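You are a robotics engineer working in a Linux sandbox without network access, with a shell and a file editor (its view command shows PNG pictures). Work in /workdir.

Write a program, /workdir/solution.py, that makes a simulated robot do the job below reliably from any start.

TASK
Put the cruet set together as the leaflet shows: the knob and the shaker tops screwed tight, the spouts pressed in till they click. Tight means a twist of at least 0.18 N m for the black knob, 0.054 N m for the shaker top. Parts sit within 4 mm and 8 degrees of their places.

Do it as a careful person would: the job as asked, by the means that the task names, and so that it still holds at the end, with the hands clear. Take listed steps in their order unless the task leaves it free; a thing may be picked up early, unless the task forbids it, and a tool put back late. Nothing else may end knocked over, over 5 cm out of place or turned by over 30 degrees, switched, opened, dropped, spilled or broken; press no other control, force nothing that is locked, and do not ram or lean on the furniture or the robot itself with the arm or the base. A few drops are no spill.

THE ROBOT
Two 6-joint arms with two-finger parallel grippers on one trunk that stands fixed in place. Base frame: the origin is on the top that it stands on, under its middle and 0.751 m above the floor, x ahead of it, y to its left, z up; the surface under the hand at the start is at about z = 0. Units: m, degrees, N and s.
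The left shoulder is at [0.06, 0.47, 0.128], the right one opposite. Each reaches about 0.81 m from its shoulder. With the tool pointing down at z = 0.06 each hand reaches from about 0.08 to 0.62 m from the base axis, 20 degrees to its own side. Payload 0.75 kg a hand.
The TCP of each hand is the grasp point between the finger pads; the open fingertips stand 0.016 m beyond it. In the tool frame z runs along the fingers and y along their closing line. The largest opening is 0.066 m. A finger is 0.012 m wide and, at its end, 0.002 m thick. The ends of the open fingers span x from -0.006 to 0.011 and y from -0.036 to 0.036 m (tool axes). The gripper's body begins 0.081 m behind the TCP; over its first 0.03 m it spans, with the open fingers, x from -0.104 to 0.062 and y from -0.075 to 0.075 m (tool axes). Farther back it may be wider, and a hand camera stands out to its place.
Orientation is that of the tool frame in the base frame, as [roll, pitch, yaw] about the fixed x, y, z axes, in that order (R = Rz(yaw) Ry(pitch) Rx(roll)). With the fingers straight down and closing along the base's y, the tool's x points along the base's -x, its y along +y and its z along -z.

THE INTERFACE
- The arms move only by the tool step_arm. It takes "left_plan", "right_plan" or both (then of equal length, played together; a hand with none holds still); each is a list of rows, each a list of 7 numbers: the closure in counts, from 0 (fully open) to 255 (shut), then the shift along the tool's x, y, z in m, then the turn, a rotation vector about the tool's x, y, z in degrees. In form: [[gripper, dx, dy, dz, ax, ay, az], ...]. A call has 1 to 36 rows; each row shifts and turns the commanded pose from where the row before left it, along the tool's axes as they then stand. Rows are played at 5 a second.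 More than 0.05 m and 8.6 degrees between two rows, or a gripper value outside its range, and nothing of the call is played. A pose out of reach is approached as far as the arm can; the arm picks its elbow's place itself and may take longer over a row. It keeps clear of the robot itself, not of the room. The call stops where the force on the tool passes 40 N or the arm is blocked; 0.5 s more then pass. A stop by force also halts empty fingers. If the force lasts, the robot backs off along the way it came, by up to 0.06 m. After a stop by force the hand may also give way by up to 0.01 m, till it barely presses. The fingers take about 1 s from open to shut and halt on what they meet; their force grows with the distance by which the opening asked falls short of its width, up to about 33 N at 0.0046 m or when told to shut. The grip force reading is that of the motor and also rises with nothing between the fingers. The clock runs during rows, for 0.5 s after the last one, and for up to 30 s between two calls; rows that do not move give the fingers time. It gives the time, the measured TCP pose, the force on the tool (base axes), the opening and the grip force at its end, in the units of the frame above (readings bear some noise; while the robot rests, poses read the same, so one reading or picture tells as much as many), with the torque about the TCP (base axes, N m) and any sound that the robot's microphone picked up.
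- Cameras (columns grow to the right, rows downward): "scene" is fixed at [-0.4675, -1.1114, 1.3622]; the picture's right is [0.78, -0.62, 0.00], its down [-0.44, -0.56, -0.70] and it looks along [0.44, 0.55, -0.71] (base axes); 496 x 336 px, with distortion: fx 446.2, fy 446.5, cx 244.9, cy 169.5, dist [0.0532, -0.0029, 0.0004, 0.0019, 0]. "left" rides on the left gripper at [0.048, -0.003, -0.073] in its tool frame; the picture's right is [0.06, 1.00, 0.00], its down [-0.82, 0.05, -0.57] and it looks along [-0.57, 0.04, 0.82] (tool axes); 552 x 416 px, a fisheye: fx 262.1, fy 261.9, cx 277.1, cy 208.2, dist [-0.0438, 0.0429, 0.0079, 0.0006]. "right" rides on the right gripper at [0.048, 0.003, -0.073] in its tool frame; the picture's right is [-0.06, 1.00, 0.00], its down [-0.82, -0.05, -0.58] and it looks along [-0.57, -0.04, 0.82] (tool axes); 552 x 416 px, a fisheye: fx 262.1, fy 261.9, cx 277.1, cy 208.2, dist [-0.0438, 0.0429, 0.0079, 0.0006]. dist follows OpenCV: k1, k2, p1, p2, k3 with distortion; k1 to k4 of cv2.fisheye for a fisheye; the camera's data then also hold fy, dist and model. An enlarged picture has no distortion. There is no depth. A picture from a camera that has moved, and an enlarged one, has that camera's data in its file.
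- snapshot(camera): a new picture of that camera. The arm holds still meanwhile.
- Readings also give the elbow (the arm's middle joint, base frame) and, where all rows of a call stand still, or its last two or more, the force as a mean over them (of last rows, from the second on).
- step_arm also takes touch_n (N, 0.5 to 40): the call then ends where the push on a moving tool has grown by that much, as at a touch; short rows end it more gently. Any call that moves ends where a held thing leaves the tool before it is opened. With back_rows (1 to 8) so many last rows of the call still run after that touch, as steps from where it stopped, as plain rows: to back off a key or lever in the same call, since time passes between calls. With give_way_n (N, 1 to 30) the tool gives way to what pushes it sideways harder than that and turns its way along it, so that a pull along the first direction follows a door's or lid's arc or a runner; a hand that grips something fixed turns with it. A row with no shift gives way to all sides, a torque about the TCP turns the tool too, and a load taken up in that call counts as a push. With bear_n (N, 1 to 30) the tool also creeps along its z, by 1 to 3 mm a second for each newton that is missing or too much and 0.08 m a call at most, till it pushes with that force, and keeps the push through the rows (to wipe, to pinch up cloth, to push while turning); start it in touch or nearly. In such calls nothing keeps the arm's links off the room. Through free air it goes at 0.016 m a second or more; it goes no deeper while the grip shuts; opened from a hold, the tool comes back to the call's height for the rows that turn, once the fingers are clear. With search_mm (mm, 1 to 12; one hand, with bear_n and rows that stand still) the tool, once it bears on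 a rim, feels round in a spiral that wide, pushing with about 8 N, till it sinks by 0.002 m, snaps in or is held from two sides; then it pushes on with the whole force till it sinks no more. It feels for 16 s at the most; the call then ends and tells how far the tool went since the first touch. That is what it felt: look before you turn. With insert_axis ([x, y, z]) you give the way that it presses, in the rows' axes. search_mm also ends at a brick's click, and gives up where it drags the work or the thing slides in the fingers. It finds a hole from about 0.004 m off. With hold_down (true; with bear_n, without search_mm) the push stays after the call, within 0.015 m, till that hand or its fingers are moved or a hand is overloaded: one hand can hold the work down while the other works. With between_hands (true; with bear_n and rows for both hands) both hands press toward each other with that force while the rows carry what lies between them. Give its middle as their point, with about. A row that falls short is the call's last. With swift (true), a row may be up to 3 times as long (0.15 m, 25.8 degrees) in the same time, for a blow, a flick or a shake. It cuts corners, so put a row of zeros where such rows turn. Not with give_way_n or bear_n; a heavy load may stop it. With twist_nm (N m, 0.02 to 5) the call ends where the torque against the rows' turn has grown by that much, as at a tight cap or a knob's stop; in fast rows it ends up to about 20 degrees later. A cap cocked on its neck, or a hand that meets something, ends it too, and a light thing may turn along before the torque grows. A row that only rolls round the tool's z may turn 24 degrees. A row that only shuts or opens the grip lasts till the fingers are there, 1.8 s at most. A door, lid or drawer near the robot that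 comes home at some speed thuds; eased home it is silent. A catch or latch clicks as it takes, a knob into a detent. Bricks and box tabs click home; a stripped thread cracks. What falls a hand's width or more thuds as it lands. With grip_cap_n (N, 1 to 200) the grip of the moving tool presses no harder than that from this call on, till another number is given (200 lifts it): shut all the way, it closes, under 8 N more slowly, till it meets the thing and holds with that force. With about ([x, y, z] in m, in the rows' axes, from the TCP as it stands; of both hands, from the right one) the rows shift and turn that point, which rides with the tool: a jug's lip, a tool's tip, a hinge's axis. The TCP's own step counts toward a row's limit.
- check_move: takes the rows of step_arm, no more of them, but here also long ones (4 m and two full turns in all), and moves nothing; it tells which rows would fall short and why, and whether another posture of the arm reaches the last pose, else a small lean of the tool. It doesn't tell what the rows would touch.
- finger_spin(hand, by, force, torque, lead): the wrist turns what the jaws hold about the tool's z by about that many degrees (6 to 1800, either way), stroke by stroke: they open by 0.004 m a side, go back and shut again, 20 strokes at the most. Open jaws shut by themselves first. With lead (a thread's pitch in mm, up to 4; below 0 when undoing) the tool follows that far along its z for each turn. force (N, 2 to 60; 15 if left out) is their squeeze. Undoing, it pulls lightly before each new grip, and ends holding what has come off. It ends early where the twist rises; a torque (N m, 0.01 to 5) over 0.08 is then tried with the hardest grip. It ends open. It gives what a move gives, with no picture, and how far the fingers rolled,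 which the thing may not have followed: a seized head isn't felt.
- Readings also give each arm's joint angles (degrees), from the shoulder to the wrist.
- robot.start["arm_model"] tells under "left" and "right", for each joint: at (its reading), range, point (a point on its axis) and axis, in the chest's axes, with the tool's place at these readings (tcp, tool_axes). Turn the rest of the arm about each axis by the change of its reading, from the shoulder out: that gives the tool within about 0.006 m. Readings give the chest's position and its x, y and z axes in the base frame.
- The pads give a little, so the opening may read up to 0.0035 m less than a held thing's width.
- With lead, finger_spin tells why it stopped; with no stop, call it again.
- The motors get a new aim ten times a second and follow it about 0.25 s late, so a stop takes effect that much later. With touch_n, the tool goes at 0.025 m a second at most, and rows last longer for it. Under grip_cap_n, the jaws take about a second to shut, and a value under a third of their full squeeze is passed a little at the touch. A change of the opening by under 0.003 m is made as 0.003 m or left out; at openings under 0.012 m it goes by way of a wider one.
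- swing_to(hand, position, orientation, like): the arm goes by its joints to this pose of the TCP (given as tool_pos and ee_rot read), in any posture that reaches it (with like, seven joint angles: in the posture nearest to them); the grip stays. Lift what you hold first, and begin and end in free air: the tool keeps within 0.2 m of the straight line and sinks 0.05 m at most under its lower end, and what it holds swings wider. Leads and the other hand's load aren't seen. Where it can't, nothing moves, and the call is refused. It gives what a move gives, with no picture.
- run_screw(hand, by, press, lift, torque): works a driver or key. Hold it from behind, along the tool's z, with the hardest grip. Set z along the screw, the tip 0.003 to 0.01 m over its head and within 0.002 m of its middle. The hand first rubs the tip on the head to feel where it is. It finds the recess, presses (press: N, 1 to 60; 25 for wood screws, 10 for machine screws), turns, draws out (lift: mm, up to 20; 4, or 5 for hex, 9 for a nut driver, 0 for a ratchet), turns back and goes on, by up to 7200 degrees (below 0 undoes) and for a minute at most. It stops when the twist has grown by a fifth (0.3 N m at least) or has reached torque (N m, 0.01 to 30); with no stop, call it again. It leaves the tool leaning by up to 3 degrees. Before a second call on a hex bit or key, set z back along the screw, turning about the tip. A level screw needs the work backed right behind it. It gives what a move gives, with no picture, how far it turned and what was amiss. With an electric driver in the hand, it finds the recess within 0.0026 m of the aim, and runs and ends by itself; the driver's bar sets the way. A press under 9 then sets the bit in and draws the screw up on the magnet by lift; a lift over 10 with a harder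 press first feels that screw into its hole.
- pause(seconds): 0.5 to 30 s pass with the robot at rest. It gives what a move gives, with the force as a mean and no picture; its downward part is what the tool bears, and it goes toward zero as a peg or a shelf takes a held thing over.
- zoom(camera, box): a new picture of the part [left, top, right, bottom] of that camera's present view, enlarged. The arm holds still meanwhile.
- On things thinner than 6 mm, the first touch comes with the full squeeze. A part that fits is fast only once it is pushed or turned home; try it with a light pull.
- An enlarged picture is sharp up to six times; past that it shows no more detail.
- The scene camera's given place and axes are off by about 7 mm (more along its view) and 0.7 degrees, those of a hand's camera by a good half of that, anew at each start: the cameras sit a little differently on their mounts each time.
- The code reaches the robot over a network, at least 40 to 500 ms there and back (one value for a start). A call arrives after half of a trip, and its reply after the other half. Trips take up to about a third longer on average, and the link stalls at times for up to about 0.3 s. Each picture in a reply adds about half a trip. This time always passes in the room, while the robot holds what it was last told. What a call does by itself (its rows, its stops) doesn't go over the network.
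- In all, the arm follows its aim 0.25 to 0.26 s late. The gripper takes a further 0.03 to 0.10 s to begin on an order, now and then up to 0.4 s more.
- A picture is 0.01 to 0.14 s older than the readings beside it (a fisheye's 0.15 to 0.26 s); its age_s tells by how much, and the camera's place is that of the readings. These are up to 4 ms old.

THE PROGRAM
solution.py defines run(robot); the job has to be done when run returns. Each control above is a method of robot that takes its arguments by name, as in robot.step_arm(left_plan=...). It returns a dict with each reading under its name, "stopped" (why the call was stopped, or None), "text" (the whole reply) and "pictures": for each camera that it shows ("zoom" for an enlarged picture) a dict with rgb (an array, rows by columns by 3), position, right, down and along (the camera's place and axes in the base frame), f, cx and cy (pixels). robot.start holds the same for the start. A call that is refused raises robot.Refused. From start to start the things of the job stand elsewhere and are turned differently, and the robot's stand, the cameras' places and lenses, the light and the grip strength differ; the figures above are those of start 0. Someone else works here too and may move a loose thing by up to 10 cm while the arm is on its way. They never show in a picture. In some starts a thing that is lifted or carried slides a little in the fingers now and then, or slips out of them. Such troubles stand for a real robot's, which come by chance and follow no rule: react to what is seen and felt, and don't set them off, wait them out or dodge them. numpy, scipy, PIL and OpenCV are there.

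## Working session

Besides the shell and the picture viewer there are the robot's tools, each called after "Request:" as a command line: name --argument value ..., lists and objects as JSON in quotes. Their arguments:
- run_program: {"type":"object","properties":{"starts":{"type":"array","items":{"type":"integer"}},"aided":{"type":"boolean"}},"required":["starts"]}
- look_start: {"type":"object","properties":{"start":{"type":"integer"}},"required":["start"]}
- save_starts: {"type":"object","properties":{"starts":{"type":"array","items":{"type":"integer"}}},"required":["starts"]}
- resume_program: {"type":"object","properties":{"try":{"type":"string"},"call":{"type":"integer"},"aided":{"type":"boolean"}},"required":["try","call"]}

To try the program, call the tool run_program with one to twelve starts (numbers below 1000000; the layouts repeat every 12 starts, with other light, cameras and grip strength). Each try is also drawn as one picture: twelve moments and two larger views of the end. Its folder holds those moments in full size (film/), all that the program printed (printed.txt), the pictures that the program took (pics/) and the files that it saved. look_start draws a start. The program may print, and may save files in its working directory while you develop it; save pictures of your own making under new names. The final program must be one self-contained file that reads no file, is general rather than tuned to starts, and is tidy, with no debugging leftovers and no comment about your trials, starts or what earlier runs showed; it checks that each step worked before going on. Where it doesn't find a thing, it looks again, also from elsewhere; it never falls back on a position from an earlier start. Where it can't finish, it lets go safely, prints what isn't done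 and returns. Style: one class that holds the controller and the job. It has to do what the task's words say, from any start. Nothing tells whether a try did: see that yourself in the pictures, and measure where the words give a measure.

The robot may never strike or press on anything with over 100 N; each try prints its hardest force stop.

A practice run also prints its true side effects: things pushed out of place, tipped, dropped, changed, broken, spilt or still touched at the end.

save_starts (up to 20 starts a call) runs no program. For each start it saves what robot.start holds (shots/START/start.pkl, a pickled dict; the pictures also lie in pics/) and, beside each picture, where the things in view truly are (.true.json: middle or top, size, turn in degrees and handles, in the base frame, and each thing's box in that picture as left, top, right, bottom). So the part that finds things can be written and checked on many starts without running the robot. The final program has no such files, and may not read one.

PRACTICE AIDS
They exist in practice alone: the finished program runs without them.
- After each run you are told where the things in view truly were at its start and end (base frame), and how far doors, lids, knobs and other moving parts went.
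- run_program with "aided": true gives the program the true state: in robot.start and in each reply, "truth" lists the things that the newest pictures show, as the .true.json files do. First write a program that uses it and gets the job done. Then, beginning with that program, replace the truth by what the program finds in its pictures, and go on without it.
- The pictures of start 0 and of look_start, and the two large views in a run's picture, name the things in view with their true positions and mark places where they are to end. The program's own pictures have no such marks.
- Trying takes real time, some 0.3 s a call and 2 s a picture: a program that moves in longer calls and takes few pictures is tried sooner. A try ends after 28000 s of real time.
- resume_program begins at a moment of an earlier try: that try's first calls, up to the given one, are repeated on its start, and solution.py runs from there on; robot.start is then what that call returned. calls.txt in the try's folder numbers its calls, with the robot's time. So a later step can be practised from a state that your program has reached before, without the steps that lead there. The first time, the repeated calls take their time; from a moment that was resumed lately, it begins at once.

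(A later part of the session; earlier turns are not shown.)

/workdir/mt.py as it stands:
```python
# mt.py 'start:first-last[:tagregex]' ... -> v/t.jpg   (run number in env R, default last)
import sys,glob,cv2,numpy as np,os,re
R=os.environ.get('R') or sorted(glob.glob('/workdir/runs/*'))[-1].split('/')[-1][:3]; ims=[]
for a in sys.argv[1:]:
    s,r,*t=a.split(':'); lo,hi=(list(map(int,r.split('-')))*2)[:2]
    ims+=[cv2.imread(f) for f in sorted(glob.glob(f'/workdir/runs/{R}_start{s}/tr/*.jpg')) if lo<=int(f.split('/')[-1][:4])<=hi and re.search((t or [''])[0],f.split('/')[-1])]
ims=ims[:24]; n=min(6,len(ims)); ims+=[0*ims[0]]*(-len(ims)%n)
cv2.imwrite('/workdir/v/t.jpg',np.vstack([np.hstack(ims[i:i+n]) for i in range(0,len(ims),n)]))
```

```bash
cd /workdir; cat src/b_motion.py
```

```text
class Setback(Exception):
    """A step went wrong in a way that calls for another look and another try."""


class CruetAssembler:
    """Controller for both arms, and the assembly job."""

    def __init__(self, robot):
        self.robot = robot
        self.reply = robot.start
        self.random = np.random.default_rng(0)
        self.things = {}
        self.fitted = []
        self.fixtures = SURROUNDS
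        self.unseen = UNSEEN
        self.setbacks = 0
        self.arms = [Record(name=hand, nominal=NOMINAL[hand], mount=(CAMERA_PLACE[hand], turn(CAMERA_TURN[hand])),
                            drift=np.zeros((6, 2)), doubt=np.tile(np.diag([(0.3 * DEG) ** 2, 0.1]), (6, 1, 1)),
                            closure=0, held=None, push=0.0, guard=GUARD_MARGIN) for hand in HANDS]
        for arm, other in zip(self.arms, self.arms[::-1]):
            arm.other = other
            self.set_errors(arm, np.zeros(len(ERROR_SIZES)))
            self.take_readings(arm)
            self.lose_anchor(arm)
        for arm in self.arms:
            arm.lens = self.make_view(arm, robot.start["pictures"][arm.name])

    # ------------------------------------------------------------------ readings

    def call(self, name, **arguments):
        try:
            reply = getattr(self.robot, name)(**arguments)
        except self.robot.Refused as refusal:
            raise Setback("%s was refused: %s" % (name, refusal)) from None
        if "left_tool_pos" in reply:
            self.reply = reply
            for arm in self.arms:
                self.take_readings(arm)
        return reply

    @staticmethod
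    def reconcile(arm, angles, position, frame, weights):
        """Joint angles that agree best with rounded angles and a rounded TCP pose."""
        origin, attitude = forward(arm.nominal, angles)
        weights = np.repeat(weights, 3)
        gap = np.r_[position - origin, turn_vector(frame @ attitude.T)]
        rows = np.vstack([jacobian(arm.nominal, angles, origin) * weights[:, None], np.eye(6)])
        return angles + np.linalg.lstsq(rows, np.r_[gap * weights, np.zeros(6)], rcond=None)[0]

    def take_readings(self, arm):
        hand, reply = arm.name, self.reply
        angles = np.delete(reply[hand + "_joint angles"], 2) * DEG * JOINT_SIGNS[hand]
        frame = Rotation.from_euler("xyz", reply[hand + "_ee_rot"], degrees=True).as_matrix()
        arm.reading = self.reconcile(arm, angles, reply[hand + "_tool_pos"], frame, [6.0, 0.6])
        arm.opening = reply[hand + "_gripper_width"]
        if arm.held:
            position, frame = self.pose(arm)
            arm.held.thing.position, arm.held.thing.frame = position + frame @ arm.held.position, frame @ arm.held.frame

    def hold(self, arm, thing):
        """Note that a hand has a thing, and how that sits in it now."""
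        position, frame = self.pose(arm)
        arm.held = Record(thing=thing, position=(thing.position - position) @ frame, frame=frame.T @ thing.frame, engaged=False)

    @staticmethod
    def joints(arm):
        return arm.reading + arm.errors[:6]

    def pose(self, arm):
        return forward(arm, self.joints(arm))

    def holder_of(self, thing):
        return next((arm for arm in self.arms if arm.held and arm.held.thing is thing), None)

    def whim(self):
        """A random bonus that makes a plan come out differently after a setback."""
        return self.random.normal(0, 0.15 * min(self.setbacks, 3))

    # ------------------------------------------------------------------ servoing

    @staticmethod
    def servo_lag(arm, q):
        """Sag of each joint under gravity and the tool's downward push, and half its friction band."""
        position, frame, axes, points = arm_frames(arm, q)
        masses = LINK_MASSES + ((arm.held.thing.shape.mass if arm.held else 0) - arm.push / 9.81,)
        centres = (points[2], points[3], points[3] + 0.1 * frame[:, 2], position)
        torque = sum(-9.81 * mass * np.cross(axes, centre - points)[:, 2] * (np.arange(6) < carriers)
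                     for mass, centre, carriers in zip(masses, centres, (2, 3, 6, 6)))
        sag = torque / STIFFNESS
        return sag, FRICTION + LOAD_FRICTION * abs(sag)

    def command_for(self, arm, reading):
        sag, band = self.servo_lag(arm, reading)
        return reading - sag - arm.drift[:, 0] + arm.direction * band * (1 + arm.drift[:, 1])

    def learn_lag(self, arm, travelled):
        """Kalman update of each joint's offset and friction from where it came to rest."""
        surprise = self.command_for(arm, arm.reading) - arm.command
        row = np.stack([np.ones(6), -arm.direction * self.servo_lag(arm, arm.reading)[1]], 1)
        arm.doubt[:, 0, 0] += (0.25 * DEG) ** 2 * min(1.0, 0.08 + travelled / (15 * DEG))
        spread = apply(arm.doubt, row)
        gain = spread / (dot(row, spread) + (0.13 * DEG) ** 2)[:, None]
        arm.drift += gain * np.clip(surprise, -DEG, DEG)[:, None]
        arm.drift[:, 1] = np.clip(arm.drift[:, 1], -0.7, 1.0)
        arm.doubt -= gain[:, :, None] * spread[:, None, :]

    def lose_anchor(self, arm):
        """The robot has changed the commanded pose by itself: estimate it."""
        arm.direction, arm.push = np.zeros(6), 0.0
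        arm.command = self.command_for(arm, arm.reading)
        arm.anchored = False

    def anchor(self, arm):
        """Make the commanded pose known again; only in free air."""
        if arm.anchored:
            return
        position, frame = forward(arm.nominal, arm.command)
        angles = Rotation.from_matrix(frame).as_euler("xyz", degrees=True)
        try:
            self.call("swing_to", hand=arm.name, position=position.tolist(), orientation=angles.tolist(),
                      like=list(self.reply[arm.name + "_joint angles"]))
        except Setback:
            return
        arm.anchored = True
        arm.drift[:, 0] = 0
        arm.doubt[:, 0, 0] = (0.3 * DEG) ** 2

    def rows_for(self, arm, path, push):
        """step_arm rows that take the true joints along a path, allowing for sag and friction."""
        rows, expected = [], arm.reading
        for q in [path[0]] * int(max(push - arm.push, (arm.push - push) / 2) / PUSH_RATE) + list(path):
            arm.push += np.clip(push - arm.push, -2 * PUSH_RATE, PUSH_RATE)
            move = q - arm.errors[:6] - expected
            moving = abs(move) > 0.05 * DEG
            arm.direction = np.where(moving, np.sign(move), arm.direction)
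            expected = expected + move * moving
            command = self.command_for(arm, expected)
            for pieces in itertools.count(1):
                positions, frames = forward(arm.nominal, np.linspace(arm.command, command, pieces + 1))
                back = np.swapaxes(frames[:-1], 1, 2)
                shifts, turns = apply(back, np.diff(positions, axis=0)), turn_vector(back @ frames[1:]) / DEG
                if norm(shifts).max() < 0.049 and norm(turns).max() < 8.5:
                    break
            rows += [[arm.closure] + row for row in np.hstack([shifts, turns]).tolist()]
            arm.command = command
        return rows

    def send(self, arm, rows, **options):
        """Play rows; tells whether all of them ran."""
        for first in range(0, len(rows), 36):
            reply = self.call("step_arm", **{arm.name + "_plan": rows[first:first + 36]}, **options)
            if reply["stopped"] or "out of reach" in reply["text"]:
                self.lose_anchor(arm)
                arm.other.anchored = False
                arm.guard += 3 * MM * ("robot's body" in reply["text"])
                return False
        return True

    @staticmethod
    def still_rows(arm, count):
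        return [[arm.closure] + [0.0] * 6] * count

    def follow(self, arm, path, free=True, push=0.0):
        """Move along true joint angles, pushing down with so many newtons; in free air the servo model learns."""
        start = arm.reading
        if not self.send(arm, self.rows_for(arm, path, push) + self.still_rows(arm, 1)):
            raise Setback("the %s arm was stopped: %s" % (arm.name, self.reply["stopped"]))
        if free:
            self.learn_lag(arm, abs(arm.reading - start)[:5].max())

    def straight_path(self, arm, position, frame, step, start=None):
        """Joint path along a straight line of the TCP."""
        origin, attitude = start or self.pose(arm)
        twist = turn_vector(frame @ attitude.T)
        count = int(max(norm(position - origin) / step, norm(twist) / (5 * DEG))) + 1
        share = np.arange(1, count + 1)[:, None] / count
        path, slack = inverse(arm, origin + share * (position - origin), turn(share * twist) @ attitude)
        if slack.min() < -6 * DEG or path[:, 2].min() < 14 * DEG:
            raise Setback("the %s arm cannot move straight there" % arm.name)
        return path

    def move_straight(self, arm, position, frame=None, step=0.012, free=True):
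        path = self.straight_path(arm, position, self.pose(arm)[1] if frame is None else frame, step)
        if self.gap_to_other(arm, path) < 0.01:
            self.make_way(arm.other)
        self.follow(arm, path, free)

    def set_opening(self, arm, width, **options):
        arm.closure = int(round(255 * np.clip(1 - width / FULL_OPENING, 0, 1)))
        return self.send(arm, self.still_rows(arm, 2), **options)

    # ------------------------------------------------------------------ obstacles and paths

    @staticmethod
    def solids_of(thing):
        return placed_solids(thing.shape.solids, thing.position, thing.frame)

    def scenery(self, without=()):
        """Solids of everything that stands in the room."""
        things = [self.solids_of(thing) for name, thing in self.things.items() if name not in without]
        return np.vstack([ROBOT_SOLIDS, self.fixtures] + things)

    def arm_solids(self, arm, q=None):
        position, frame, _, points = arm_frames(arm, self.joints(arm) if q is None else q)
        return np.vstack([placed_solids(HAND_SOLIDS, position, frame),
                          rod_between(points[1], points[2], 0.05), rod_between(points[2], points[3], 0.04)])

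    def obstacles(self, arm):
        return np.vstack([self.scenery([arm.held.thing.name] if arm.held else ()), self.unseen, self.arm_solids(arm.other)])

    @staticmethod
    def load_balls(held):
        balls = held.thing.shape.balls.copy()
        balls[:, :3] = held.position + balls[:, :3] @ held.frame.T
        return balls

    def moving_balls(self, arm):
        balls = hand_balls(arm.opening)
        return np.vstack([balls, self.load_balls(arm.held)]) if arm.held else balls

    @staticmethod
    def clearance(arm, q, balls, solids, limit=0.03):
        """Least distance from the hand's balls and the forearm to the solids, and from the arm to itself."""
        position, frame, _, points = arm_frames(arm, q)
        centres = position[..., None, :] + balls[:, :3] @ np.swapaxes(frame, -1, -2)
        gaps = np.full(centres.shape[:-1], float(limit))
        for group in (balls[:, 3] <= 0.016, balls[:, 3] > 0.016):
            if group.any():
                radii = balls[group, 3]
                gaps[..., group] = distance_to(solids, centres[..., group, :], limit + radii.max()) - radii
        elbow, wrist = points[..., 2:3, :], points[..., 3:4, :]
        forearm = wrist + np.linspace(0.15, 1, 6)[:, None] * (elbow - wrist)
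        forearm_gap = distance_to(solids, forearm, limit + 0.035) - 0.035
        bulky = (balls[:, 2] > -0.13) & (balls[:, 3] > 0.012)
        offset, back = centres[..., bulky, :] - wrist, unit(elbow - wrist)
        own_gap = norm(offset - np.maximum(dot(offset, back), 0)[..., None] * back) - balls[bulky, 3] - 0.02
        gaps = [gaps, forearm_gap, 3 * own_gap, dot(wrist - arm.shoulder, heading(q[..., :1])) - 0.05]
        if norm(position - arm.shoulder).min() < 0.33:
            position, frame = forward(arm.nominal, q - arm.errors[:6])
            own = balls[:len(BODY_BALLS) + 2 * len(FINGER_BALLS)]
            centres = position[..., None, :] + own[:, :3] @ np.swapaxes(frame, -1, -2)
            gaps.append(solid_distance(BASE_GUARD[arm.name], centres) - own[:, 3] - arm.guard)
        return np.minimum(np.concatenate(gaps, -1).min(-1), limit)

    @staticmethod
    def paced(arm, postures, steps):
        """Postures for rows along a dense path: no longer than the steps there, and easing in and out."""
        positions, frames = forward(arm, postures)
        turned = norm(turn_vector(np.swapaxes(frames[:-1], 1, 2) @ frames[1:]))
        effort = np.maximum.reduce([norm(np.diff(positions, axis=0)), turned * 0.25,
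                                    abs(np.diff(postures, axis=0)).max(1) * 0.2])
        way = np.r_[0, np.cumsum(effort / steps + 1e-9)]
        speeds = np.r_[0.5, np.ones(int(way[-1])), 0.6, 0.25]
        marks = np.cumsum(speeds) / speeds.sum() * way[-1]
        return np.stack([np.interp(marks, way, column) for column in postures.T], 1)

    def joint_path(self, arm, corners, step):
        """Evenly spaced postures along straight joint moves."""
        legs = [np.linspace(a, b, 30, endpoint=False) for a, b in zip(corners, corners[1:])]
        return self.paced(arm, np.vstack(legs + [corners[-1]]), step)

    @staticmethod
    def shifted(arm, q, shift):
        """A posture with the hand shifted: straight if the arm can, else raised by the shoulder."""
        position, frame = forward(arm, q)
        moved, slack = inverse(arm, position + shift, frame)
        if slack > 0 and abs(moved - q).max() < 70 * DEG:
            return moved
        reach = max(norm((position - arm.shoulder)[:2]), 0.25)
        return np.maximum(q - np.eye(6)[1] * norm(shift) / reach, JOINT_LOW)

    @staticmethod
    def level_routes(arm, start, goal):
        """Corners of ways between two postures on which the hand only turns about the vertical."""
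        (origin, attitude), (position, frame) = forward(arm, start), forward(arm, goal)
        change = frame @ attitude.T
        yaw, share = np.arctan2(change[1, 0] - change[0, 1], change[0, 0] + change[1, 1]), np.linspace(0, 1, 16)
        tilts = turn(share[:, None] * turn_vector(turn_about(2, -yaw) @ change))
        for up, way in itertools.product((0, 0.02, 0.04, 0.07, 0.11), (yaw, yaw - np.sign(yaw) * 2 * np.pi)):
            points = origin + share[:, None] * (position - origin)
            points[:, 2] = points[:, 2].max() + up
            corners, slack = inverse(arm, points, turn_about(2, share * way) @ tilts @ attitude)
            corners = [start, *corners, goal]
            if slack.min() > -3 * DEG and abs(np.diff(corners, axis=0)).max() < 70 * DEG:
                yield corners

    def route_choices(self, arm, start, goal, plain):
        """Corners of ways between two postures: first plain ones over the top, then random ones; level ones for a wide load."""
        if plain and arm.held and not arm.held.thing.shape.turned:
            yield from self.level_routes(arm, start, goal)
            return
        for up, down in sorted(itertools.product((0, 0.05, 0.11, 0.19), repeat=2), key=sum) * plain:
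            yield [start, self.shifted(arm, start, up * UP), self.shifted(arm, goal, down * UP), goal]
        backs = -forward(arm, np.array([start, goal]))[1][:, :, 2]
        for _ in range(100):
            ways = unit(UP + backs * self.random.uniform(0, 1.5, (2, 1)) + self.random.normal(0, 0.35, (2, 3)))
            out, down = ways * self.random.uniform(0.02, 0.15, (2, 1))
            middle = start + self.random.uniform(0.2, 0.8, 6) * (goal - start) + self.random.normal(0, 12 * DEG, 6)
            middle = np.clip(self.shifted(arm, middle, self.random.uniform(0.05, 0.25) * UP), JOINT_LOW, JOINT_HIGH)
            yield [start, self.shifted(arm, start, out), middle, self.shifted(arm, goal, down), goal]

    def find_route(self, arm, goal, margin, plain=True):
        """The first way to a posture that keeps the margin, else the roomiest; its room is 1 at the margin and 0 at the least."""
        start, balls, solids = self.joints(arm), self.moving_balls(arm), self.obstacles(arm)
        ends = self.clearance(arm, np.array([start, goal]), balls, solids, margin) - 1.5 * MM
        tips, best = forward(arm, np.array([start, goal]))[0], Record(room=-np.inf, corners=[start, goal])
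        for corners in self.route_choices(arm, start, goal, plain):
            path = self.joint_path(arm, corners, 0.01)
            away = np.maximum(norm(forward(arm, path)[0][:, None] - tips), 0.1 * norm(path[:, None] - [start, goal]))
            least = np.minimum((ends + 0.04 * away).min(1), 0.006)
            wanted = np.minimum((ends + 0.15 * away).min(1), margin - 1e-6)
            room = ((self.clearance(arm, path, balls, solids, margin) - least) / (wanted - least + 1e-5)).min()
            if room > best.room:
                best = Record(room=room, corners=corners)
            if room >= 1:
                break
        return best

    def drive(self, arm, corners, step):
        """Follow a way through free air, more slowly where it is narrow."""
        path = np.vstack([corners[0], self.joint_path(arm, corners, 0.005)])
        gaps = self.clearance(arm, path, self.moving_balls(arm), self.obstacles(arm))
        steps = np.clip(1.3 * ndimage.minimum_filter1d(gaps, 7), 0.007, step)
        self.anchor(arm)
        self.follow(arm, self.paced(arm, path, ndimage.uniform_filter1d(steps, 5)[1:]))

    @staticmethod
    def rest_posture(arm):
        side = SIDE[arm.name]
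        return inverse(arm, np.array([0.3, 0.42 * side, 0.3]), tool_frame(-0.7 * side, 0.15))[0]

    def gap_to_other(self, arm, path):
        return self.clearance(arm, path, self.moving_balls(arm), self.arm_solids(arm.other)).min()

    def make_way(self, arm):
        """Send an idle arm to its rest if it has a free way there; tells whether it went."""
        if arm.held or self.at_rest(arm):
            return False
        route = self.find_route(arm, self.rest_posture(arm), 0.025)
        if route.room > 0:
            self.drive(arm, route.corners, 0.033)
        return route.room > 0

    def travel(self, arm, goal, margin=0.025, step=0.033):
        """Go to a posture round all that is known, moving the other arm away if need be."""
        for plain in (True, False, False):
            try:
                route = self.find_route(arm, goal, margin, plain)
                gap = self.gap_to_other(arm, self.joint_path(arm, route.corners, 0.02))
                if (gap < 0.025 or route.room < 0.7) and self.make_way(arm.other):
                    route, gap = self.find_route(arm, goal, margin, plain), 0
                if route.room > 0 and (gap > -0.01 or arm.other.held):
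                    return self.drive(arm, route.corners, step)
            except Setback:
                if self.reply["stopped"]:
                    raise
        raise Setback("no free way for the %s arm" % arm.name)

    def at_rest(self, arm):
        return norm(self.joints(arm) - self.rest_posture(arm)) < 5 * DEG

    def rest(self, arm, margin=0.025):
        if not self.at_rest(arm):
            self.travel(arm, self.rest_posture(arm), margin)

    def withdraw(self, arm):
        """Lift a hand out of the things on the table."""
        lift = 0.19 - self.pose(arm)[0][2]
        if lift > 0.02:
            self.travel(arm, self.shifted(arm, self.joints(arm), lift * UP), step=0.02)

    # ------------------------------------------------------------------ pictures

    @staticmethod
    def picture_frame(picture):
        left, _, right = np.linalg.svd(np.array([picture["right"], picture["down"], picture["along"]]).T)
        return left @ right

    def make_view(self, arm, picture):
        place, attitude = arm.mount
        frame = self.picture_frame(picture) @ attitude.T
        reading = self.reconcile(arm, arm.reading, picture["position"] - frame @ place, frame, [8.0, 3.0])
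        view = Record(arm=arm, rgb=picture["rgb"], size=picture["rgb"].shape[1::-1], reading=reading, slack=scatter(1.5),
                      focal=np.array([picture["f"], picture.get("fy", picture["f"])]),
                      middle=np.array([picture["cx"], picture["cy"]]),
                      dist=np.r_[picture["dist"][::-1], 1] if picture.get("model") == "fisheye" else None,
                      postures=[(each, each.reading, each.opening) for each in self.arms])
        view.centre, view.frame = self.camera_pose(arm, view.reading)
        return view

    def snapshot(self, arm):
        return self.make_view(arm, self.call("snapshot", camera=arm.name)["pictures"][arm.name])

    def preview(self, arm, q):
        """The camera's view from a posture, without a picture."""
        view = Record(**vars(arm.lens))
        view.postures = [(arm, q - arm.errors[:6], arm.opening), (arm.other, arm.other.reading, arm.other.opening)]
        view.centre, view.frame = self.camera_pose(arm, q - arm.errors[:6])
        return view

    def zoom(self, arm, centre, radius):
        """An enlarged picture of a ball in the room, or the whole picture if that does not fit."""
        lens = self.preview(arm, self.joints(arm))
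        rim = project(lens, centre + radius * heading(np.arange(8) * np.pi / 4) @ frame_along(centre - lens.centre).T)
        half = max(np.ptp(rim, axis=0).max() / 2, 46)
        if half > 150:
            return self.snapshot(arm)
        middle = np.clip((rim.min(0) + rim.max(0)) / 2, half, np.array(lens.size) - half)
        reply = self.call("zoom", camera=arm.name, box=np.r_[middle - half, middle + half].tolist())
        return self.make_view(arm, reply["pictures"]["zoom"])

    def go_and_see(self, arm, points, worth, solids, nearest=0.13):
        """Bring a camera to where it shows the points, from the direction of most worth."""
        count, target = 2500, points.mean(0)
        rise = np.arcsin(self.random.uniform(0.1, 1, (count, 1)))
        sights = heading(self.random.uniform(0, 2 * np.pi, count)) * np.cos(rise) + UP * np.sin(rise)
        distances = nearest + self.random.exponential(0.05, count)
        aims = frame_along(np.array([-0.25, 0, 1]) + self.random.normal(0, 0.14, (count, 3)))
        frames = frame_along(-sights) @ turn_about(2, self.random.uniform(0, 2 * np.pi, count)) @ np.swapaxes(aims, 1, 2)
        q, slack = inverse(arm, target + sights * distances[:, None] - frames @ (arm.mount[0] + arm.errors[6:9]), frames)
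        merit = worth(sights) - 5 * distances - 0.12 * norm(q - self.joints(arm))
        order = [k for k in np.argsort(-merit) if slack[k] > 2 * DEG]
        balls, obstacles = self.moving_balls(arm), self.obstacles(arm)
        for first in range(0, len(order), 60):
            batch = q[order[first:first + 60]]
            for goal in batch[self.clearance(arm, batch, balls, obstacles) > 0.02]:
                if self.unblocked(self.preview(arm, goal), points, solids).mean() > 0.8 and self.find_route(arm, goal, 0.02).room > 0.5:
                    self.travel(arm, goal, 0.02)
                    return True
        return False
```

```bash
cd /workdir; for r in runs/05[23]_start*; do grep -hE '=====|pressed' $r/out.txt | awk '/=====/{n=$5} /pressed/{printf "%s:%s/%s/%s ", n,substr($5,1,1),$9,$10}'; echo; done; grep -nE 'SETBACK|=====' runs/053_start48/out.txt | cut -c1-150 | tail -22
```

```text
spout:T/0.3/7 spout:T/-1.1/7 liner:F/-0.8/17 lid:F/-0.7/5 dipper:F/-1.3/7 

spout:T/0.5/7 spout:T/0.1/7 liner:F/-0.6/13 lid:F/-0.2/5 dipper:F/-4.1/8 
spout:T/-4.5/9 spout:T/-0.0/7 liner:F/0.6/13 lid:F/-0.2/5 dipper:F/-0.3/8 
spout:T/-0.6/8 spout:T/0.3/7 liner:F/-0.3/17 lid:F/-0.4/5 lid:F/0.9/11 dipper:F/-0.5/8 
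spout:T/-0.4/19 spout:T/-0.1/7 liner:F/0.8/12 lid:F/0.1/5 dipper:F/-1.3/7 
spout:T/-0.0/6 spout:T/-0.0/6 liner:F/-2.1/14 lid:F/0.4/5 dipper:F/-0.4/7 
spout:T/-0.4/6 spout:T/-0.4/7 liner:F/1.6/10 lid:F/0.1/5 dipper:F/-1.4/8 
spout:T/-0.1/7 spout:T/0.2/7 lid:F/-6.5/8 lid:F/-0.3/5 dipper:F/-7.2/10 
spout:T/-1.9/8 spout:T/0.2/6 liner:F/-1.6/16 lid:F/-1.2/8 dipper:F/-10.9/10 dipper:F/0.1/6 
spout:T/2.2/15 spout:T/0.0/8 liner:F/-1.2/13 lid:F/-0.5/5 dipper:F/-15.9/14 
spout:T/-0.1/6 spout:T/1.3/16 liner:F/1.2/10 lid:F/-0.3/5 dipper:F/-3.6/8 
221:[484 1168s c107] SETBACK the right arm was stopped: stopped in row 8 (right hand): the held thing left the tool; the commanded pose is now the mea
222:[488 1176s c108] ===== vinegar 2
251:[549 1326s c120] ===== spout 1 0
273:[587 1409s c125] ===== spout 2 0
295:[624 1493s c130] ===== salt 0
319:[659 1584s c135] ===== pepper 0
344:[698 1672s c140] ===== sugar 0
376:[752 1800s c147] ===== top 1 0
417:[843 2011s c153] ===== top 2 0
459:[934 2219s c160] ===== top 3 0
505:[1062 2501s c167] SETBACK the top 3 does not sit in its place @ fit_part
506:[1067 2514s c168] ===== top 3 1
523:[1110 2613s c172] ===== pot 0
554:[1157 2730s c178] ===== liner 0
579:[1210 2852s c183] SETBACK the left arm was stopped: stopped in row 3 (left hand): the force on the tool passed its limit at 40 N (the readings are
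580:[1215 2862s c183] ===== liner 1
591:[1225 2886s c186] ===== lid 0
615:[1273 3011s c193] SETBACK the lid does not sit in its place @ fit_part
616:[1275 3016s c193] ===== lid 1
635:[1317 3136s c204] SETBACK the right arm was stopped: None @ fit_part>put_in>fetch>pick>pick>lift_out>move_straight>follow
636:[1322 3153s c204] ===== lid 2
662:[1363 3256s c208] ===== dipper 0
```

```bash
cd /workdir; sed -n '488,522p;566,690p' runs/053_start48/out.txt | grep -v register | cut -c1-175
```

```text
[998 2374s c165]   steer 1 [ 0.3 -0.5 -0.6]
[1002 2383s c165]   stroke 140 [7, 4] off [0.9 0.6 1.2]
[1005 2390s c166]    screw_tight top sup 0.84 n 59 d [-0.3  0.8 -1.8] rot [-0.  0. -0.] sh [0.1] sd [0.4 0.6 0.5]
[1006 2392s c166]   steer 1 [-0.4 -1.  -0.3]
[1014 2408s c166]   stroke 140 [1, -2, -5, -1, -1, -1] off [ 0.   0.2 -2.1]
[1017 2415s c166]    screw_tight top sup 0.87 n 40 d [-0.3  0.7  0.8] rot [0. 0. 0.] sh [0.1] sd [0.4 0.8 0.5]
[1018 2417s c166]   steer 1 [-0.6  1.1  0.9]
[1028 2435s c166]   stroke 140 [3, -3, -3, 8, 8, 7, 4, 6] off [ 0.7 -0.1 -1.5]
[1031 2442s c166]    screw_tight top sup 0.87 n 42 d [0.2 0.2 0.7] rot [0. 0. 0.] sh [0.] sd [0.4 0.8 0.5]
[1032 2444s c166]   steer 1 [-0.8 -0.2 -1. ]
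[1043 2463s c166]   stroke 140 [-3, -5, 6, 9, 2, 14, 3, 6, 15] off [-0.1 -0.5 -0.2]
[1046 2470s c166]    screw_tight top sup 0.87 n 42 d [-0.7  0.1  0.3] rot [0. 0. 0.] sh [0.] sd [0.4 0.8 0.5]
[1047 2472s c166]   steer 1 [ 0.3  0.6 -0.6]
[1056 2489s c166]   stroke 108 [-1, -2, 3, 8, 15, 8, 14] off [ 0.6 -0.7 -0.3]
[1062 2501s c167]   seen height inf
[1062 2501s c167] SETBACK the top 3 does not sit in its place @ fit_part
[1067 2514s c168] ===== top 3 1
[1072 2532s c170]    inspect set merit 0.53 lead 0.00 sup 0.76 d [-0.3  0.8 -2.3] tilt 0 
[1074 2537s c170]    see_in_seat top sup 0.88 n 60 d [-0.1  0.5 -0.7] rot [-0.8 -0.1 -0. ] sh [1.3] sd [0.4 0.9 1. ]
[1074 2537s c170]   seen height -0.7
[1074 2537s c171]   strokes right lean 30 h 15 touch 10 stroke 140
[1078 2551s c171]    reach_for top sup 0.82 n 39 d [-1.9  1.9 -1.4] rot [-0. -0.  0.] sh [0.1] sd [0.4 1.  0.7]
[1079 2554s c171]   steer 1 [-0.2 -0.7 -1. ]
[1080 2555s c171]   steer 1 [-0.7 -0.2 -0.5]
[1091 2576s c171]   stroke 140 [-4, 0, 1, 4, 9, 3, 7, 7, -2] off [ 0.6 -0.1 -2.1]
[1094 2582s c171]    screw_tight top sup 0.85 n 41 d [0.7 0.3 1.6] rot [ 0. -0.  0.] sh [0.1] sd [0.4 0.8 0.5]
[1095 2584s c171]   steer 1 [-0.3 -1.  -1.5]
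[1106 2604s c172]   stroke 128 [-4, 8, -2, 2, 5, 6, 10, 15, 14] off [ 0.8 -1.3 -0.8]
[1110 2613s c172]    see_in_seat top sup 0.76 n 23 d [ 0.   0.  -1.7] rot [-0. -0. -0.] sh [0.] sd [1.  0.5 0.8]
[1110 2613s c172]   seen height -1.7
[1110 2613s c172] DONE top 3 
[1181 2788s c183]    sight_in liner sup 0.87 n 152 d [-0.6 -0.4  2.4] rot [-0.2 -0.   0. ] sh [0.5 0.8 1.3] sd [0.3 0.2 0.3]
[1185 2795s c183]   steer 4 [-1.2  1.4 -2.2]
[1187 2801s c183]   lower to 34.8 short 5.0 off [-1. -0.] F [1.1, -4.6, 3.5]
[1188 2805s c183]   circle 1.0 at 35.3 short 4.5 off [ 0.3 -0.9] F [-1.1, 7.4, 3.9]
[1189 2808s c183]   circle 1.6 at 35.3 short 4.2 off [-0.5 -1.6] F [-0.3, -0.3, 2.8]
[1190 2812s c183]   circle 2.2 at 35.3 short 3.7 off [-0.4 -1.2] F [-2.0, 5.4, 2.7]
[1191 2815s c183]   circle 2.8 at 35.3 short 3.6 off [-0.4 -1.2] F [-0.7, 3.3, 0.4]
[1192 2818s c183]   circle 3.4 at 34.3 short 4.3 off [-0.4 -2.2] F [1.6, -5.8, 1.1]
[1193 2822s c183]   circle 1.8 at 31.8 short 6.6 off [-0.5 -2.2] F [-1.4, 6.3, 3.8]
[1194 2825s c183]   circle 4.0 at 34.3 short 3.8 off [ 0.  -1.3] F [1.5, -5.3, 1.1]
[1195 2828s c183]   circle 2.6 at 31.8 short 5.9 off [-0.3 -2.1] F [3.0, -7.5, 3.0]
[1210 2852s c183] STOP step_arm press_in press_in stopped in row 3 (left hand): the force on the tool passed its limit at 40 N (the readings are from after the stop); the comm
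[1210 2852s c183] SETBACK the left arm was stopped: stopped in row 3 (left hand): the force on the tool passed its limit at 40 N (the readings are from after the stop); the co
[1215 2862s c183] ===== liner 1
[1219 2870s c184]    inspect set merit 0.43 lead 0.00 sup 0.67 d [ 0.5 -0.2 -1.5] tilt 0 
[1222 2877s c185]    see_in_seat liner sup 0.40 n 47 d [  0.   -0.2 -11.8] rot [ 0.5  0.1 -0. ] sh [0.1] sd [0.8 0.9 0.6]
[1224 2886s c186]    see_in_seat liner sup 0.45 n 94 d [ -0.1  -0.2 -12.3] rot [-0.4 -0.1 -0. ] sh [0.  0.1] sd [0.5 0.5 0.2]
[1224 2886s c186]   seen height -12.3
[1225 2886s c186]    see_in_seat liner sup 0.51 n 48 d [ -0.2   0.3 -11.7] rot [-0.7 -0.5 -0. ] sh [0.3] sd [0.7 0.9 1.2]
[1225 2886s c186]   seen height -11.7
[1225 2886s c186] DONE liner liner [0, 1, 24] t4
[1225 2886s c186] ===== lid 0
[1229 2899s c187]    inspect set merit 0.41 lead 0.00 sup 0.64 d [ 0.   0.2 -1. ] tilt 0 
[1233 2909s c188]    inspect lid merit 0.65 lead 93.57 sup 0.88 d [0.  0.9 0.8] tilt 1 TRUE [ 3.1  0.3 -0.9] tilt 0
[1233 2909s c188] pick lid left lean 0 h 12 touch 8 merit 2.48 at [201.9 167.7   8.3] z [ -0.  -0. -10.]
[1237 2924s c189]    reach_for lid sup 0.88 n 57 d [ 0.1 -1.3  1.1] rot [-0.1  0.   0. ] sh [0.1] sd [0.4 0.5 0.7]
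[1238 2926s c189]   steer 1 [-0.1  0.1  0.6]
[1239 2927s c189]   steer 1 [ 0.  -0.3 -0.2]
[1242 2931s c189]    check_grip lid sup 0.79 n 49 d [ 0.6 -0.5  0.5] rot [-0.3  0.1  0. ] sh [0.3] sd [0.4 0.5 0.8]
[1242 2931s c189]   width 30.8 force 21.3
[1245 2942s c189]    check_grip lid sup 0.80 n 48 d [0.2 0.4 0.1] rot [-0.2  0.1 -0. ] sh [0.] sd [0.5 0.5 0.8]
[1247 2945s c189]    sight_in lid sup 0.77 n 47 d [-3.2 -2.3  2.1] rot [-0.   0.1 -0. ] sh [0.4] sd [0.5 0.6 1.7]
[1250 2956s c191]    sight_in lid sup 0.66 n 96 d [-3.2 -2.1  0.6] rot [-0.1  0.5 -0. ] sh [2.3 0.2] sd [0.4 0.3 0.4]
[1254 2963s c191]   steer 4 [0.5 0.6 0.4]
[1255 2965s c191]   lower to 2.4 short 3.1 off [-0.1  0.7] F [-0.7, -1.3, 9.2]
[1256 2968s c191]   circle 1.0 at 1.0 short 3.6 off [ 0.1 -0.3] F [0.4, -1.4, 10.4]
[1257 2972s c191]   circle 1.6 at 1.0 short 3.1 off [ 0.2 -1. ] F [-1.3, 4.9, 13.1]
[1265 2985s c191]   pressed False sank 10.6 to -6.5 8
[1270 3000s c192]    see_in_seat lid sup 0.39 n 76 d [-0.4 -0.   7.7] rot [-0.4 -0.3 -0. ] sh [0.5] sd [0.6 0.9 0.7]
[1273 3011s c193]    see_in_seat lid sup 0.44 n 119 d [ 2.3 -0.9 -3.7] rot [-0.2 -0.3  0. ] sh [0.4 1.2] sd [0.4 0.4 0.5]
[1273 3011s c193]   seen height inf
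[1273 3011s c193] SETBACK the lid does not sit in its place @ fit_part
[1275 3016s c193] ===== lid 1
[1279 3027s c194]    inspect set merit 0.48 lead 0.00 sup 0.66 d [ 0.2  0.2 -2. ] tilt 0 
[1280 3027s c194]    see_in_seat lid sup 0.40 n 59 d [ 0.1 -0.3 -9.5] rot [ 0.6  0.6 -0. ] sh [0.6] sd [0.9 0.7 0.8]
[1283 3039s c195]    see_in_seat lid sup 0.37 n 120 d [-2.  -1.1 -2.3] rot [-0.  -0.3 -0. ] sh [0.2 1.2] sd [0.5 0.5 0.5]
[1285 3043s c195]    see_in_seat lid sup 0.38 n 168 d [-0.5 -1.4 -2.2] rot [ 0.8 -1.2 -0. ] sh [0.5 0.6 0.3] sd [0.4 0.5 0.4]
[1285 3043s c195]   seen height inf
[1289 3057s c196]    inspect lid NO VIEWS
[1289 3057s c196] SEARCH ['lid']
[1310 3118s c203]    inspect lid merit 0.29 lead 37.28 sup 0.88 d [-4.4  1.4  4. ] tilt 180 TRUE [ 3.9 -0.2  0.4] tilt 180
[1310 3118s c203] STOCK missing [] lid 34
[1310 3118s c203]   handover right 135 h 10 -> (-30, 12, array([ 236.6, -108. ,  191.7]))
[1310 3118s c203] pick lid right lean 135 h 10 touch 8 merit -1.08 at [ 47.  -37.8  15.6] z [-5.4  4.5 -7.1]
[1313 3129s c204]    reach_for lid sup 0.86 n 101 d [ 2.1  0.2 -0.6] rot [0.  0.1 0. ] sh [0.1] sd [0.4 0.4 0.7]
[1314 3131s c204]   steer 1 [-0.8 -0.3 -0.9]
[1315 3133s c204]   steer 1 [0.6 0.  0.7]
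[1317 3136s c204] STOP step_arm move_straight lift_out None | right hand out of reach, approached as far as the arm can: row 3 (row 3: the arm would meet the robot's body; sho
[1317 3136s c204] SETBACK the right arm was stopped: None @ fit_part>put_in>fetch>pick>pick>lift_out>move_straight>follow
[1322 3153s c204] ===== lid 2
[1326 3166s c205]    inspect set merit 0.49 lead 0.00 sup 0.72 d [-0.1 -0.4 -2.2] tilt 0 
[1326 3166s c206]   handover right 135 h 10 -> (30, 14, array([379.7,   0.7, 224.2]))
[1329 3178s c206]    check_grip lid sup 0.48 n 101 d [-0.5  2.1 -2.5] rot [-0.5 -0.  -0.2] sh [0.2] sd [0.5 0.6 0.6]
[1329 3178s c206]   SLID lid [-1.4  2.5 -0.7] [10.1  4.8  3.4] TRUE [5.1 0.8 0.1] tilt 32
[1332 3186s c207]    reach_for lid sup 0.89 n 51 d [ 1.5 -0.7  0.3] rot [-0.1  0.1 -0.1] sh [0.] sd [0.6 0.7 1. ]
[1334 3190s c207]   steer 2 [-0.8  0.3 -1.8]
[1335 3191s c207]   steer 1 [1.  0.4 0.2]
[1340 3204s c207]    check_grip lid sup 0.80 n 54 d [ 0.3 -0.5  0.3] rot [-0.2  0.5 -0.4] sh [0.2] sd [0.6 0.6 0.8]
[1343 3215s c207]    check_grip lid sup 0.85 n 54 d [ 0.7  0.1 -0. ] rot [ 0.1  0.  -0.1] sh [0.] sd [0.9 0.4 0.6]
[1345 3218s c207]    sight_in lid sup 0.51 n 56 d [ 1.3 -0.4  0.1] rot [-0.1  0.3 -0. ] sh [0.2] sd [1.5 0.5 1.1]
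[1347 3223s c208]    sight_in lid sup 0.76 n 115 d [-2.6 -0.1 -7.1] rot [ 0.7 -0.3  0. ] sh [1.  0.4] sd [0.3 0.3 0.3]
[1349 3226s c208]   steer 2 [ 0.6  0.6 -0.9]
[1350 3228s c208]   lower to 1.1 short 6.1 off [-0.3 -1.8] F [-0.4, -2.0, 11.2]
[1351 3231s c208]   circle 1.0 at 2.6 short 4.4 off [ 0.1 -0.2] F [1.1, -4.8, 1.2]
[1352 3234s c208]   circle 1.6 at 2.6 short 4.4 off [-0.1 -0.6] F [0.3, -5.1, 3.2]
[1353 3238s c208]   circle 2.2 at 2.6 short 4.3 off [-1.5 -0.9] F [1.0, -6.8, 2.4]
[1354 3241s c208]   circle 2.8 at 2.6 short 4.4 off [-1.8 -0. ] F [0.9, -6.9, 2.3]
[1355 3245s c208]   circle 3.4 at 1.6 short 1.0 off [-0.3  1. ] F [-0.4, 5.5, -1.0]
[1360 3253s c208]   pressed False sank 2.9 to -0.3 5
[1363 3256s c208]    see_in_seat lid sup 0.92 n 62 d [-0.4 -0.3  2.6] rot [-0.1  1.5  0. ] sh [0.5] sd [0.5 0.9 0.5]
[1363 3256s c208]   seen height 2.6
[1363 3256s c208] DONE lid lid [1, 0, 9] t2
[1363 3256s c208] ===== dipper 0
[1367 3265s c209]    inspect set merit 0.51 lead 0.00 sup 0.71 d [-0.6  0.1 -1.3] tilt 0 
[1371 3275s c210]    inspect dipper merit 0.58 lead 72.84 sup 0.89 d [ 0.7 -0.3 -0.1] tilt 0 TRUE [ 3.8  0.5 -0.2] tilt 0
[1371 3275s c211] pick dipper right lean 15 h 38 touch 10 merit 2.56 at [ 215.2 -340.5   29. ] z [-2.4  0.9 -9.7]
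[1374 3281s c211]    reach_for dipper sup 0.82 n 25 d [ 0.2 -0.5 -0.3] rot [ 0.1 -0.  -0. ] sh [0.] sd [0.7 0.5 0.9]
[1375 3283s c211]   steer 1 [ 0.7  1.  -0.3]
[1376 3285s c211]   steer 1 [ 0.2 -0.3 -0.7]
[1379 3289s c211]    check_grip dipper sup 0.61 n 28 d [-0.5 -0.2 -0.3] rot [0.3 0.6 0. ] sh [0.1] sd [0.8 0.5 1.2]
[1379 3289s c211]   width 13.5 force 21.5
[1381 3295s c212]    check_grip dipper sup 0.67 n 30 d [ 0.4 -0.4 -0.8] rot [-0.2  0.8  0.1] sh [0.2] sd [0.8 0.4 1.2]
[1383 3298s c212]    sight_in dipper sup 0.57 n 30 d [ 0.7  0.8 -2.9] rot [-0.1  0.3 -0. ] sh [0.3] sd [1.4 0.5 2.3]
[1385 3306s c213]    sight_in dipper sup 0.49 n 87 d [-1.6  0.3 -2. ] rot [ 0.  -0.7  0. ] sh [0.1 0.7] sd [0.3 0.3 0.4]
[1386 3308s c213]   steer 1 [0.4 0.4 0.2]
[1387 3310s c213]   lower to 21.2 short 0.2 off [-0.  -0.2] F [0.4, 0.1, 1.7]
[1388 3312s c213]   lower to 15.5 short -0.9 off [-0.5 -0.2] F [-0.2, -1.3, -0.4]
[1398 3328s c213]   pressed False sank 21.7 to -7.2 10
[1401 3331s c213]    see_in_seat dipper sup 0.85 n 33 d [-0.2 -0.3  0.4] rot [-0.   0.6  0. ] sh [0.5] sd [0.5 0.9 0.5]
[1401 3331s c213]   seen height 0.4
[1401 3331s c213] DONE dipper dipper [1, -2, 3] t2
[1407 3353s c214] END fitted 18 liner [1, -1, 3] t2; lid [1, -1, 3] t2; dipper [1, -2, 3] t2
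```

```bash
cd /workdir; ls runs/053_start48 | head -60; sed -n '1196,1212p' runs/053_start48/calls.txt | cut -c1-300; grep -n 'STOP' runs/053_start48/out.txt | cut -c1-700; sed -n '554,566p' runs/053_start48/out.txt | cut -c1-200
```

```text
calls.txt
ck_0073_survey.pkl
ck_0095_stand.pkl
ck_0142_rack.pkl
ck_0187_stem.pkl
ck_0228_collar.pkl
ck_0405_knob.pkl
ck_0441_oil.pkl
ck_0461_setback.pkl
ck_0484_setback.pkl
ck_0549_vinegar.pkl
ck_0587_spout1.pkl
ck_0624_spout2.pkl
ck_0659_salt.pkl
ck_0698_pepper.pkl
ck_0752_sugar.pkl
ck_0843_top1.pkl
ck_0934_top2.pkl
ck_1062_setback.pkl
ck_1110_top3.pkl
ck_1157_pot.pkl
ck_1210_setback.pkl
ck_1225_liner.pkl
ck_1273_setback.pkl
ck_1317_setback.pkl
ck_1363_lid.pkl
ck_1401_dipper.pkl
ck_1407_end.pkl
film
film.png
out.txt
pics
printed.txt
solution.py
tr
views.pkl
1196 2829.7 s step_arm
1197 2831.4 s step_arm
1198 2833.0 s step_arm
1199 2834.6 s step_arm
1200 2836.2 s step_arm
1201 2837.7 s step_arm
1202 2839.3 s step_arm
1203 2840.8 s step_arm
1204 2842.6 s step_arm
1205 2844.7 s step_arm
1206 2846.0 s step_arm
1207 2847.3 s step_arm
1208 2848.7 s step_arm
1209 2850.2 s step_arm
1210 2851.8 s step_arm
1211 2853.8 s pause
1212 2855.3 s step_arm
209:[461 1113s c103] STOP step_arm drive travel stopped in row 6 (right hand): the held thing left the tool; the commanded pose is now the measured one | right joints allow a turn about the tool's z of: [280.0, -60.0] stopped in row 6 (right hand): the held thing left the tool; the commanded pose is now the measured one [302.1 421.8 299.4] [ 447.7 -446.9  160.9]
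220:[484 1168s c107] STOP step_arm drive travel stopped in row 8 (right hand): the held thing left the tool; the commanded pose is now the measured one | right joints allow a turn about the tool's z of: [100.0, -240.0] stopped in row 8 (right hand): the held thing left the tool; the commanded pose is now the measured one [ 99.8  96.8 190. ] [ 422.1 -329.7  111.7]
578:[1210 2852s c183] STOP step_arm press_in press_in stopped in row 3 (left hand): the force on the tool passed its limit at 40 N (the readings are from after the stop); the commanded pose is now the measured one | left joints allow a turn about the tool's z of: [140.0, -210.0] stops so far: 1, the hardest at 40 N stopped in row 3 (left hand): the force on the tool passed its limit at 40 N (the readings are from after the stop); the commanded pose is now the measured one [216.6 -64.3  75.4] [ 300.4 -421.4  296.3]
634:[1317 3136s c204] STOP step_arm move_straight lift_out None | right hand out of reach, approached as far as the arm can: row 3 (row 3: the arm would meet the robot's body; short by 0.006 m and 0.0 degrees) right joints allow a turn about the tool's z of: [0.0, -10.0] stops so far: 1, the hardest at 40 N [168.2  20.5 191.1] [ 56.3 -41.   22.6]
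[1157 2730s c178] ===== liner 0
[1161 2744s c180]    inspect set merit 0.53 lead 0.00 sup 0.74 d [-0.2 -0.2 -2.1] tilt 0 
[1165 2756s c181]    inspect liner merit 0.70 lead 21.84 sup 0.85 d [0.2 0.2 0.8] tilt 0 TRUE [3.2 0.5 0.7] tilt 0
[1165 2756s c181] pick liner left lean 0 h 49 touch 10 merit 2.01 at [253.8 210.5   8.5] z [ -0.   0. -10.]
[1168 2764s c182]    reach_for liner sup 0.92 n 75 d [0.6 0.7 0.4] rot [-0.   0.2 -0. ] sh [0.1] sd [0.5 0.4 0.7]
[1169 2766s c182]   steer 1 [-0.5 -0.1 -0.7]
[1171 2769s c182]   steer 2 [ 0.2  0.2 -0.7]
[1174 2773s c182]    check_grip liner sup 0.89 n 69 d [0.1 0.5 0.2] rot [-0.3  0.1  0. ] sh [0.2] sd [0.5 0.3 0.7]
[1174 2773s c182]   width 27.0 force 20.5
[1176 2782s c182]    check_grip liner sup 0.88 n 68 d [-0.1  0.2  0.3] rot [0.1 0.1 0. ] sh [0.] sd [0.3 0.5 0.7]
[1178 2784s c182]    register pot sup 0.81 n 37 d [ 0.  0. -0.] rot [-0.  0.  0.] sh [1.8] sd [0. 0. 0.]
[1178 2784s c182]    sight_in liner sup 0.86 n 53 d [-0.6 -0.7  1.1] rot [-0.1  0.   0. ] sh [0.2] sd [0.3 0.5 1.6]
[1181 2788s c183]    register pot sup 0.83 n 33 d [ 0.  0. -0.] rot [ 0.  0. -0.] sh [1.5] sd [0. 0. 0.]
```

```bash
cd /workdir; R=053 python3 mt.py '48:1178-1225:sight|see_in' '48:1245-1285:sight|see_in' 48:1363-1401:see_in
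```

```text
(no output)
```

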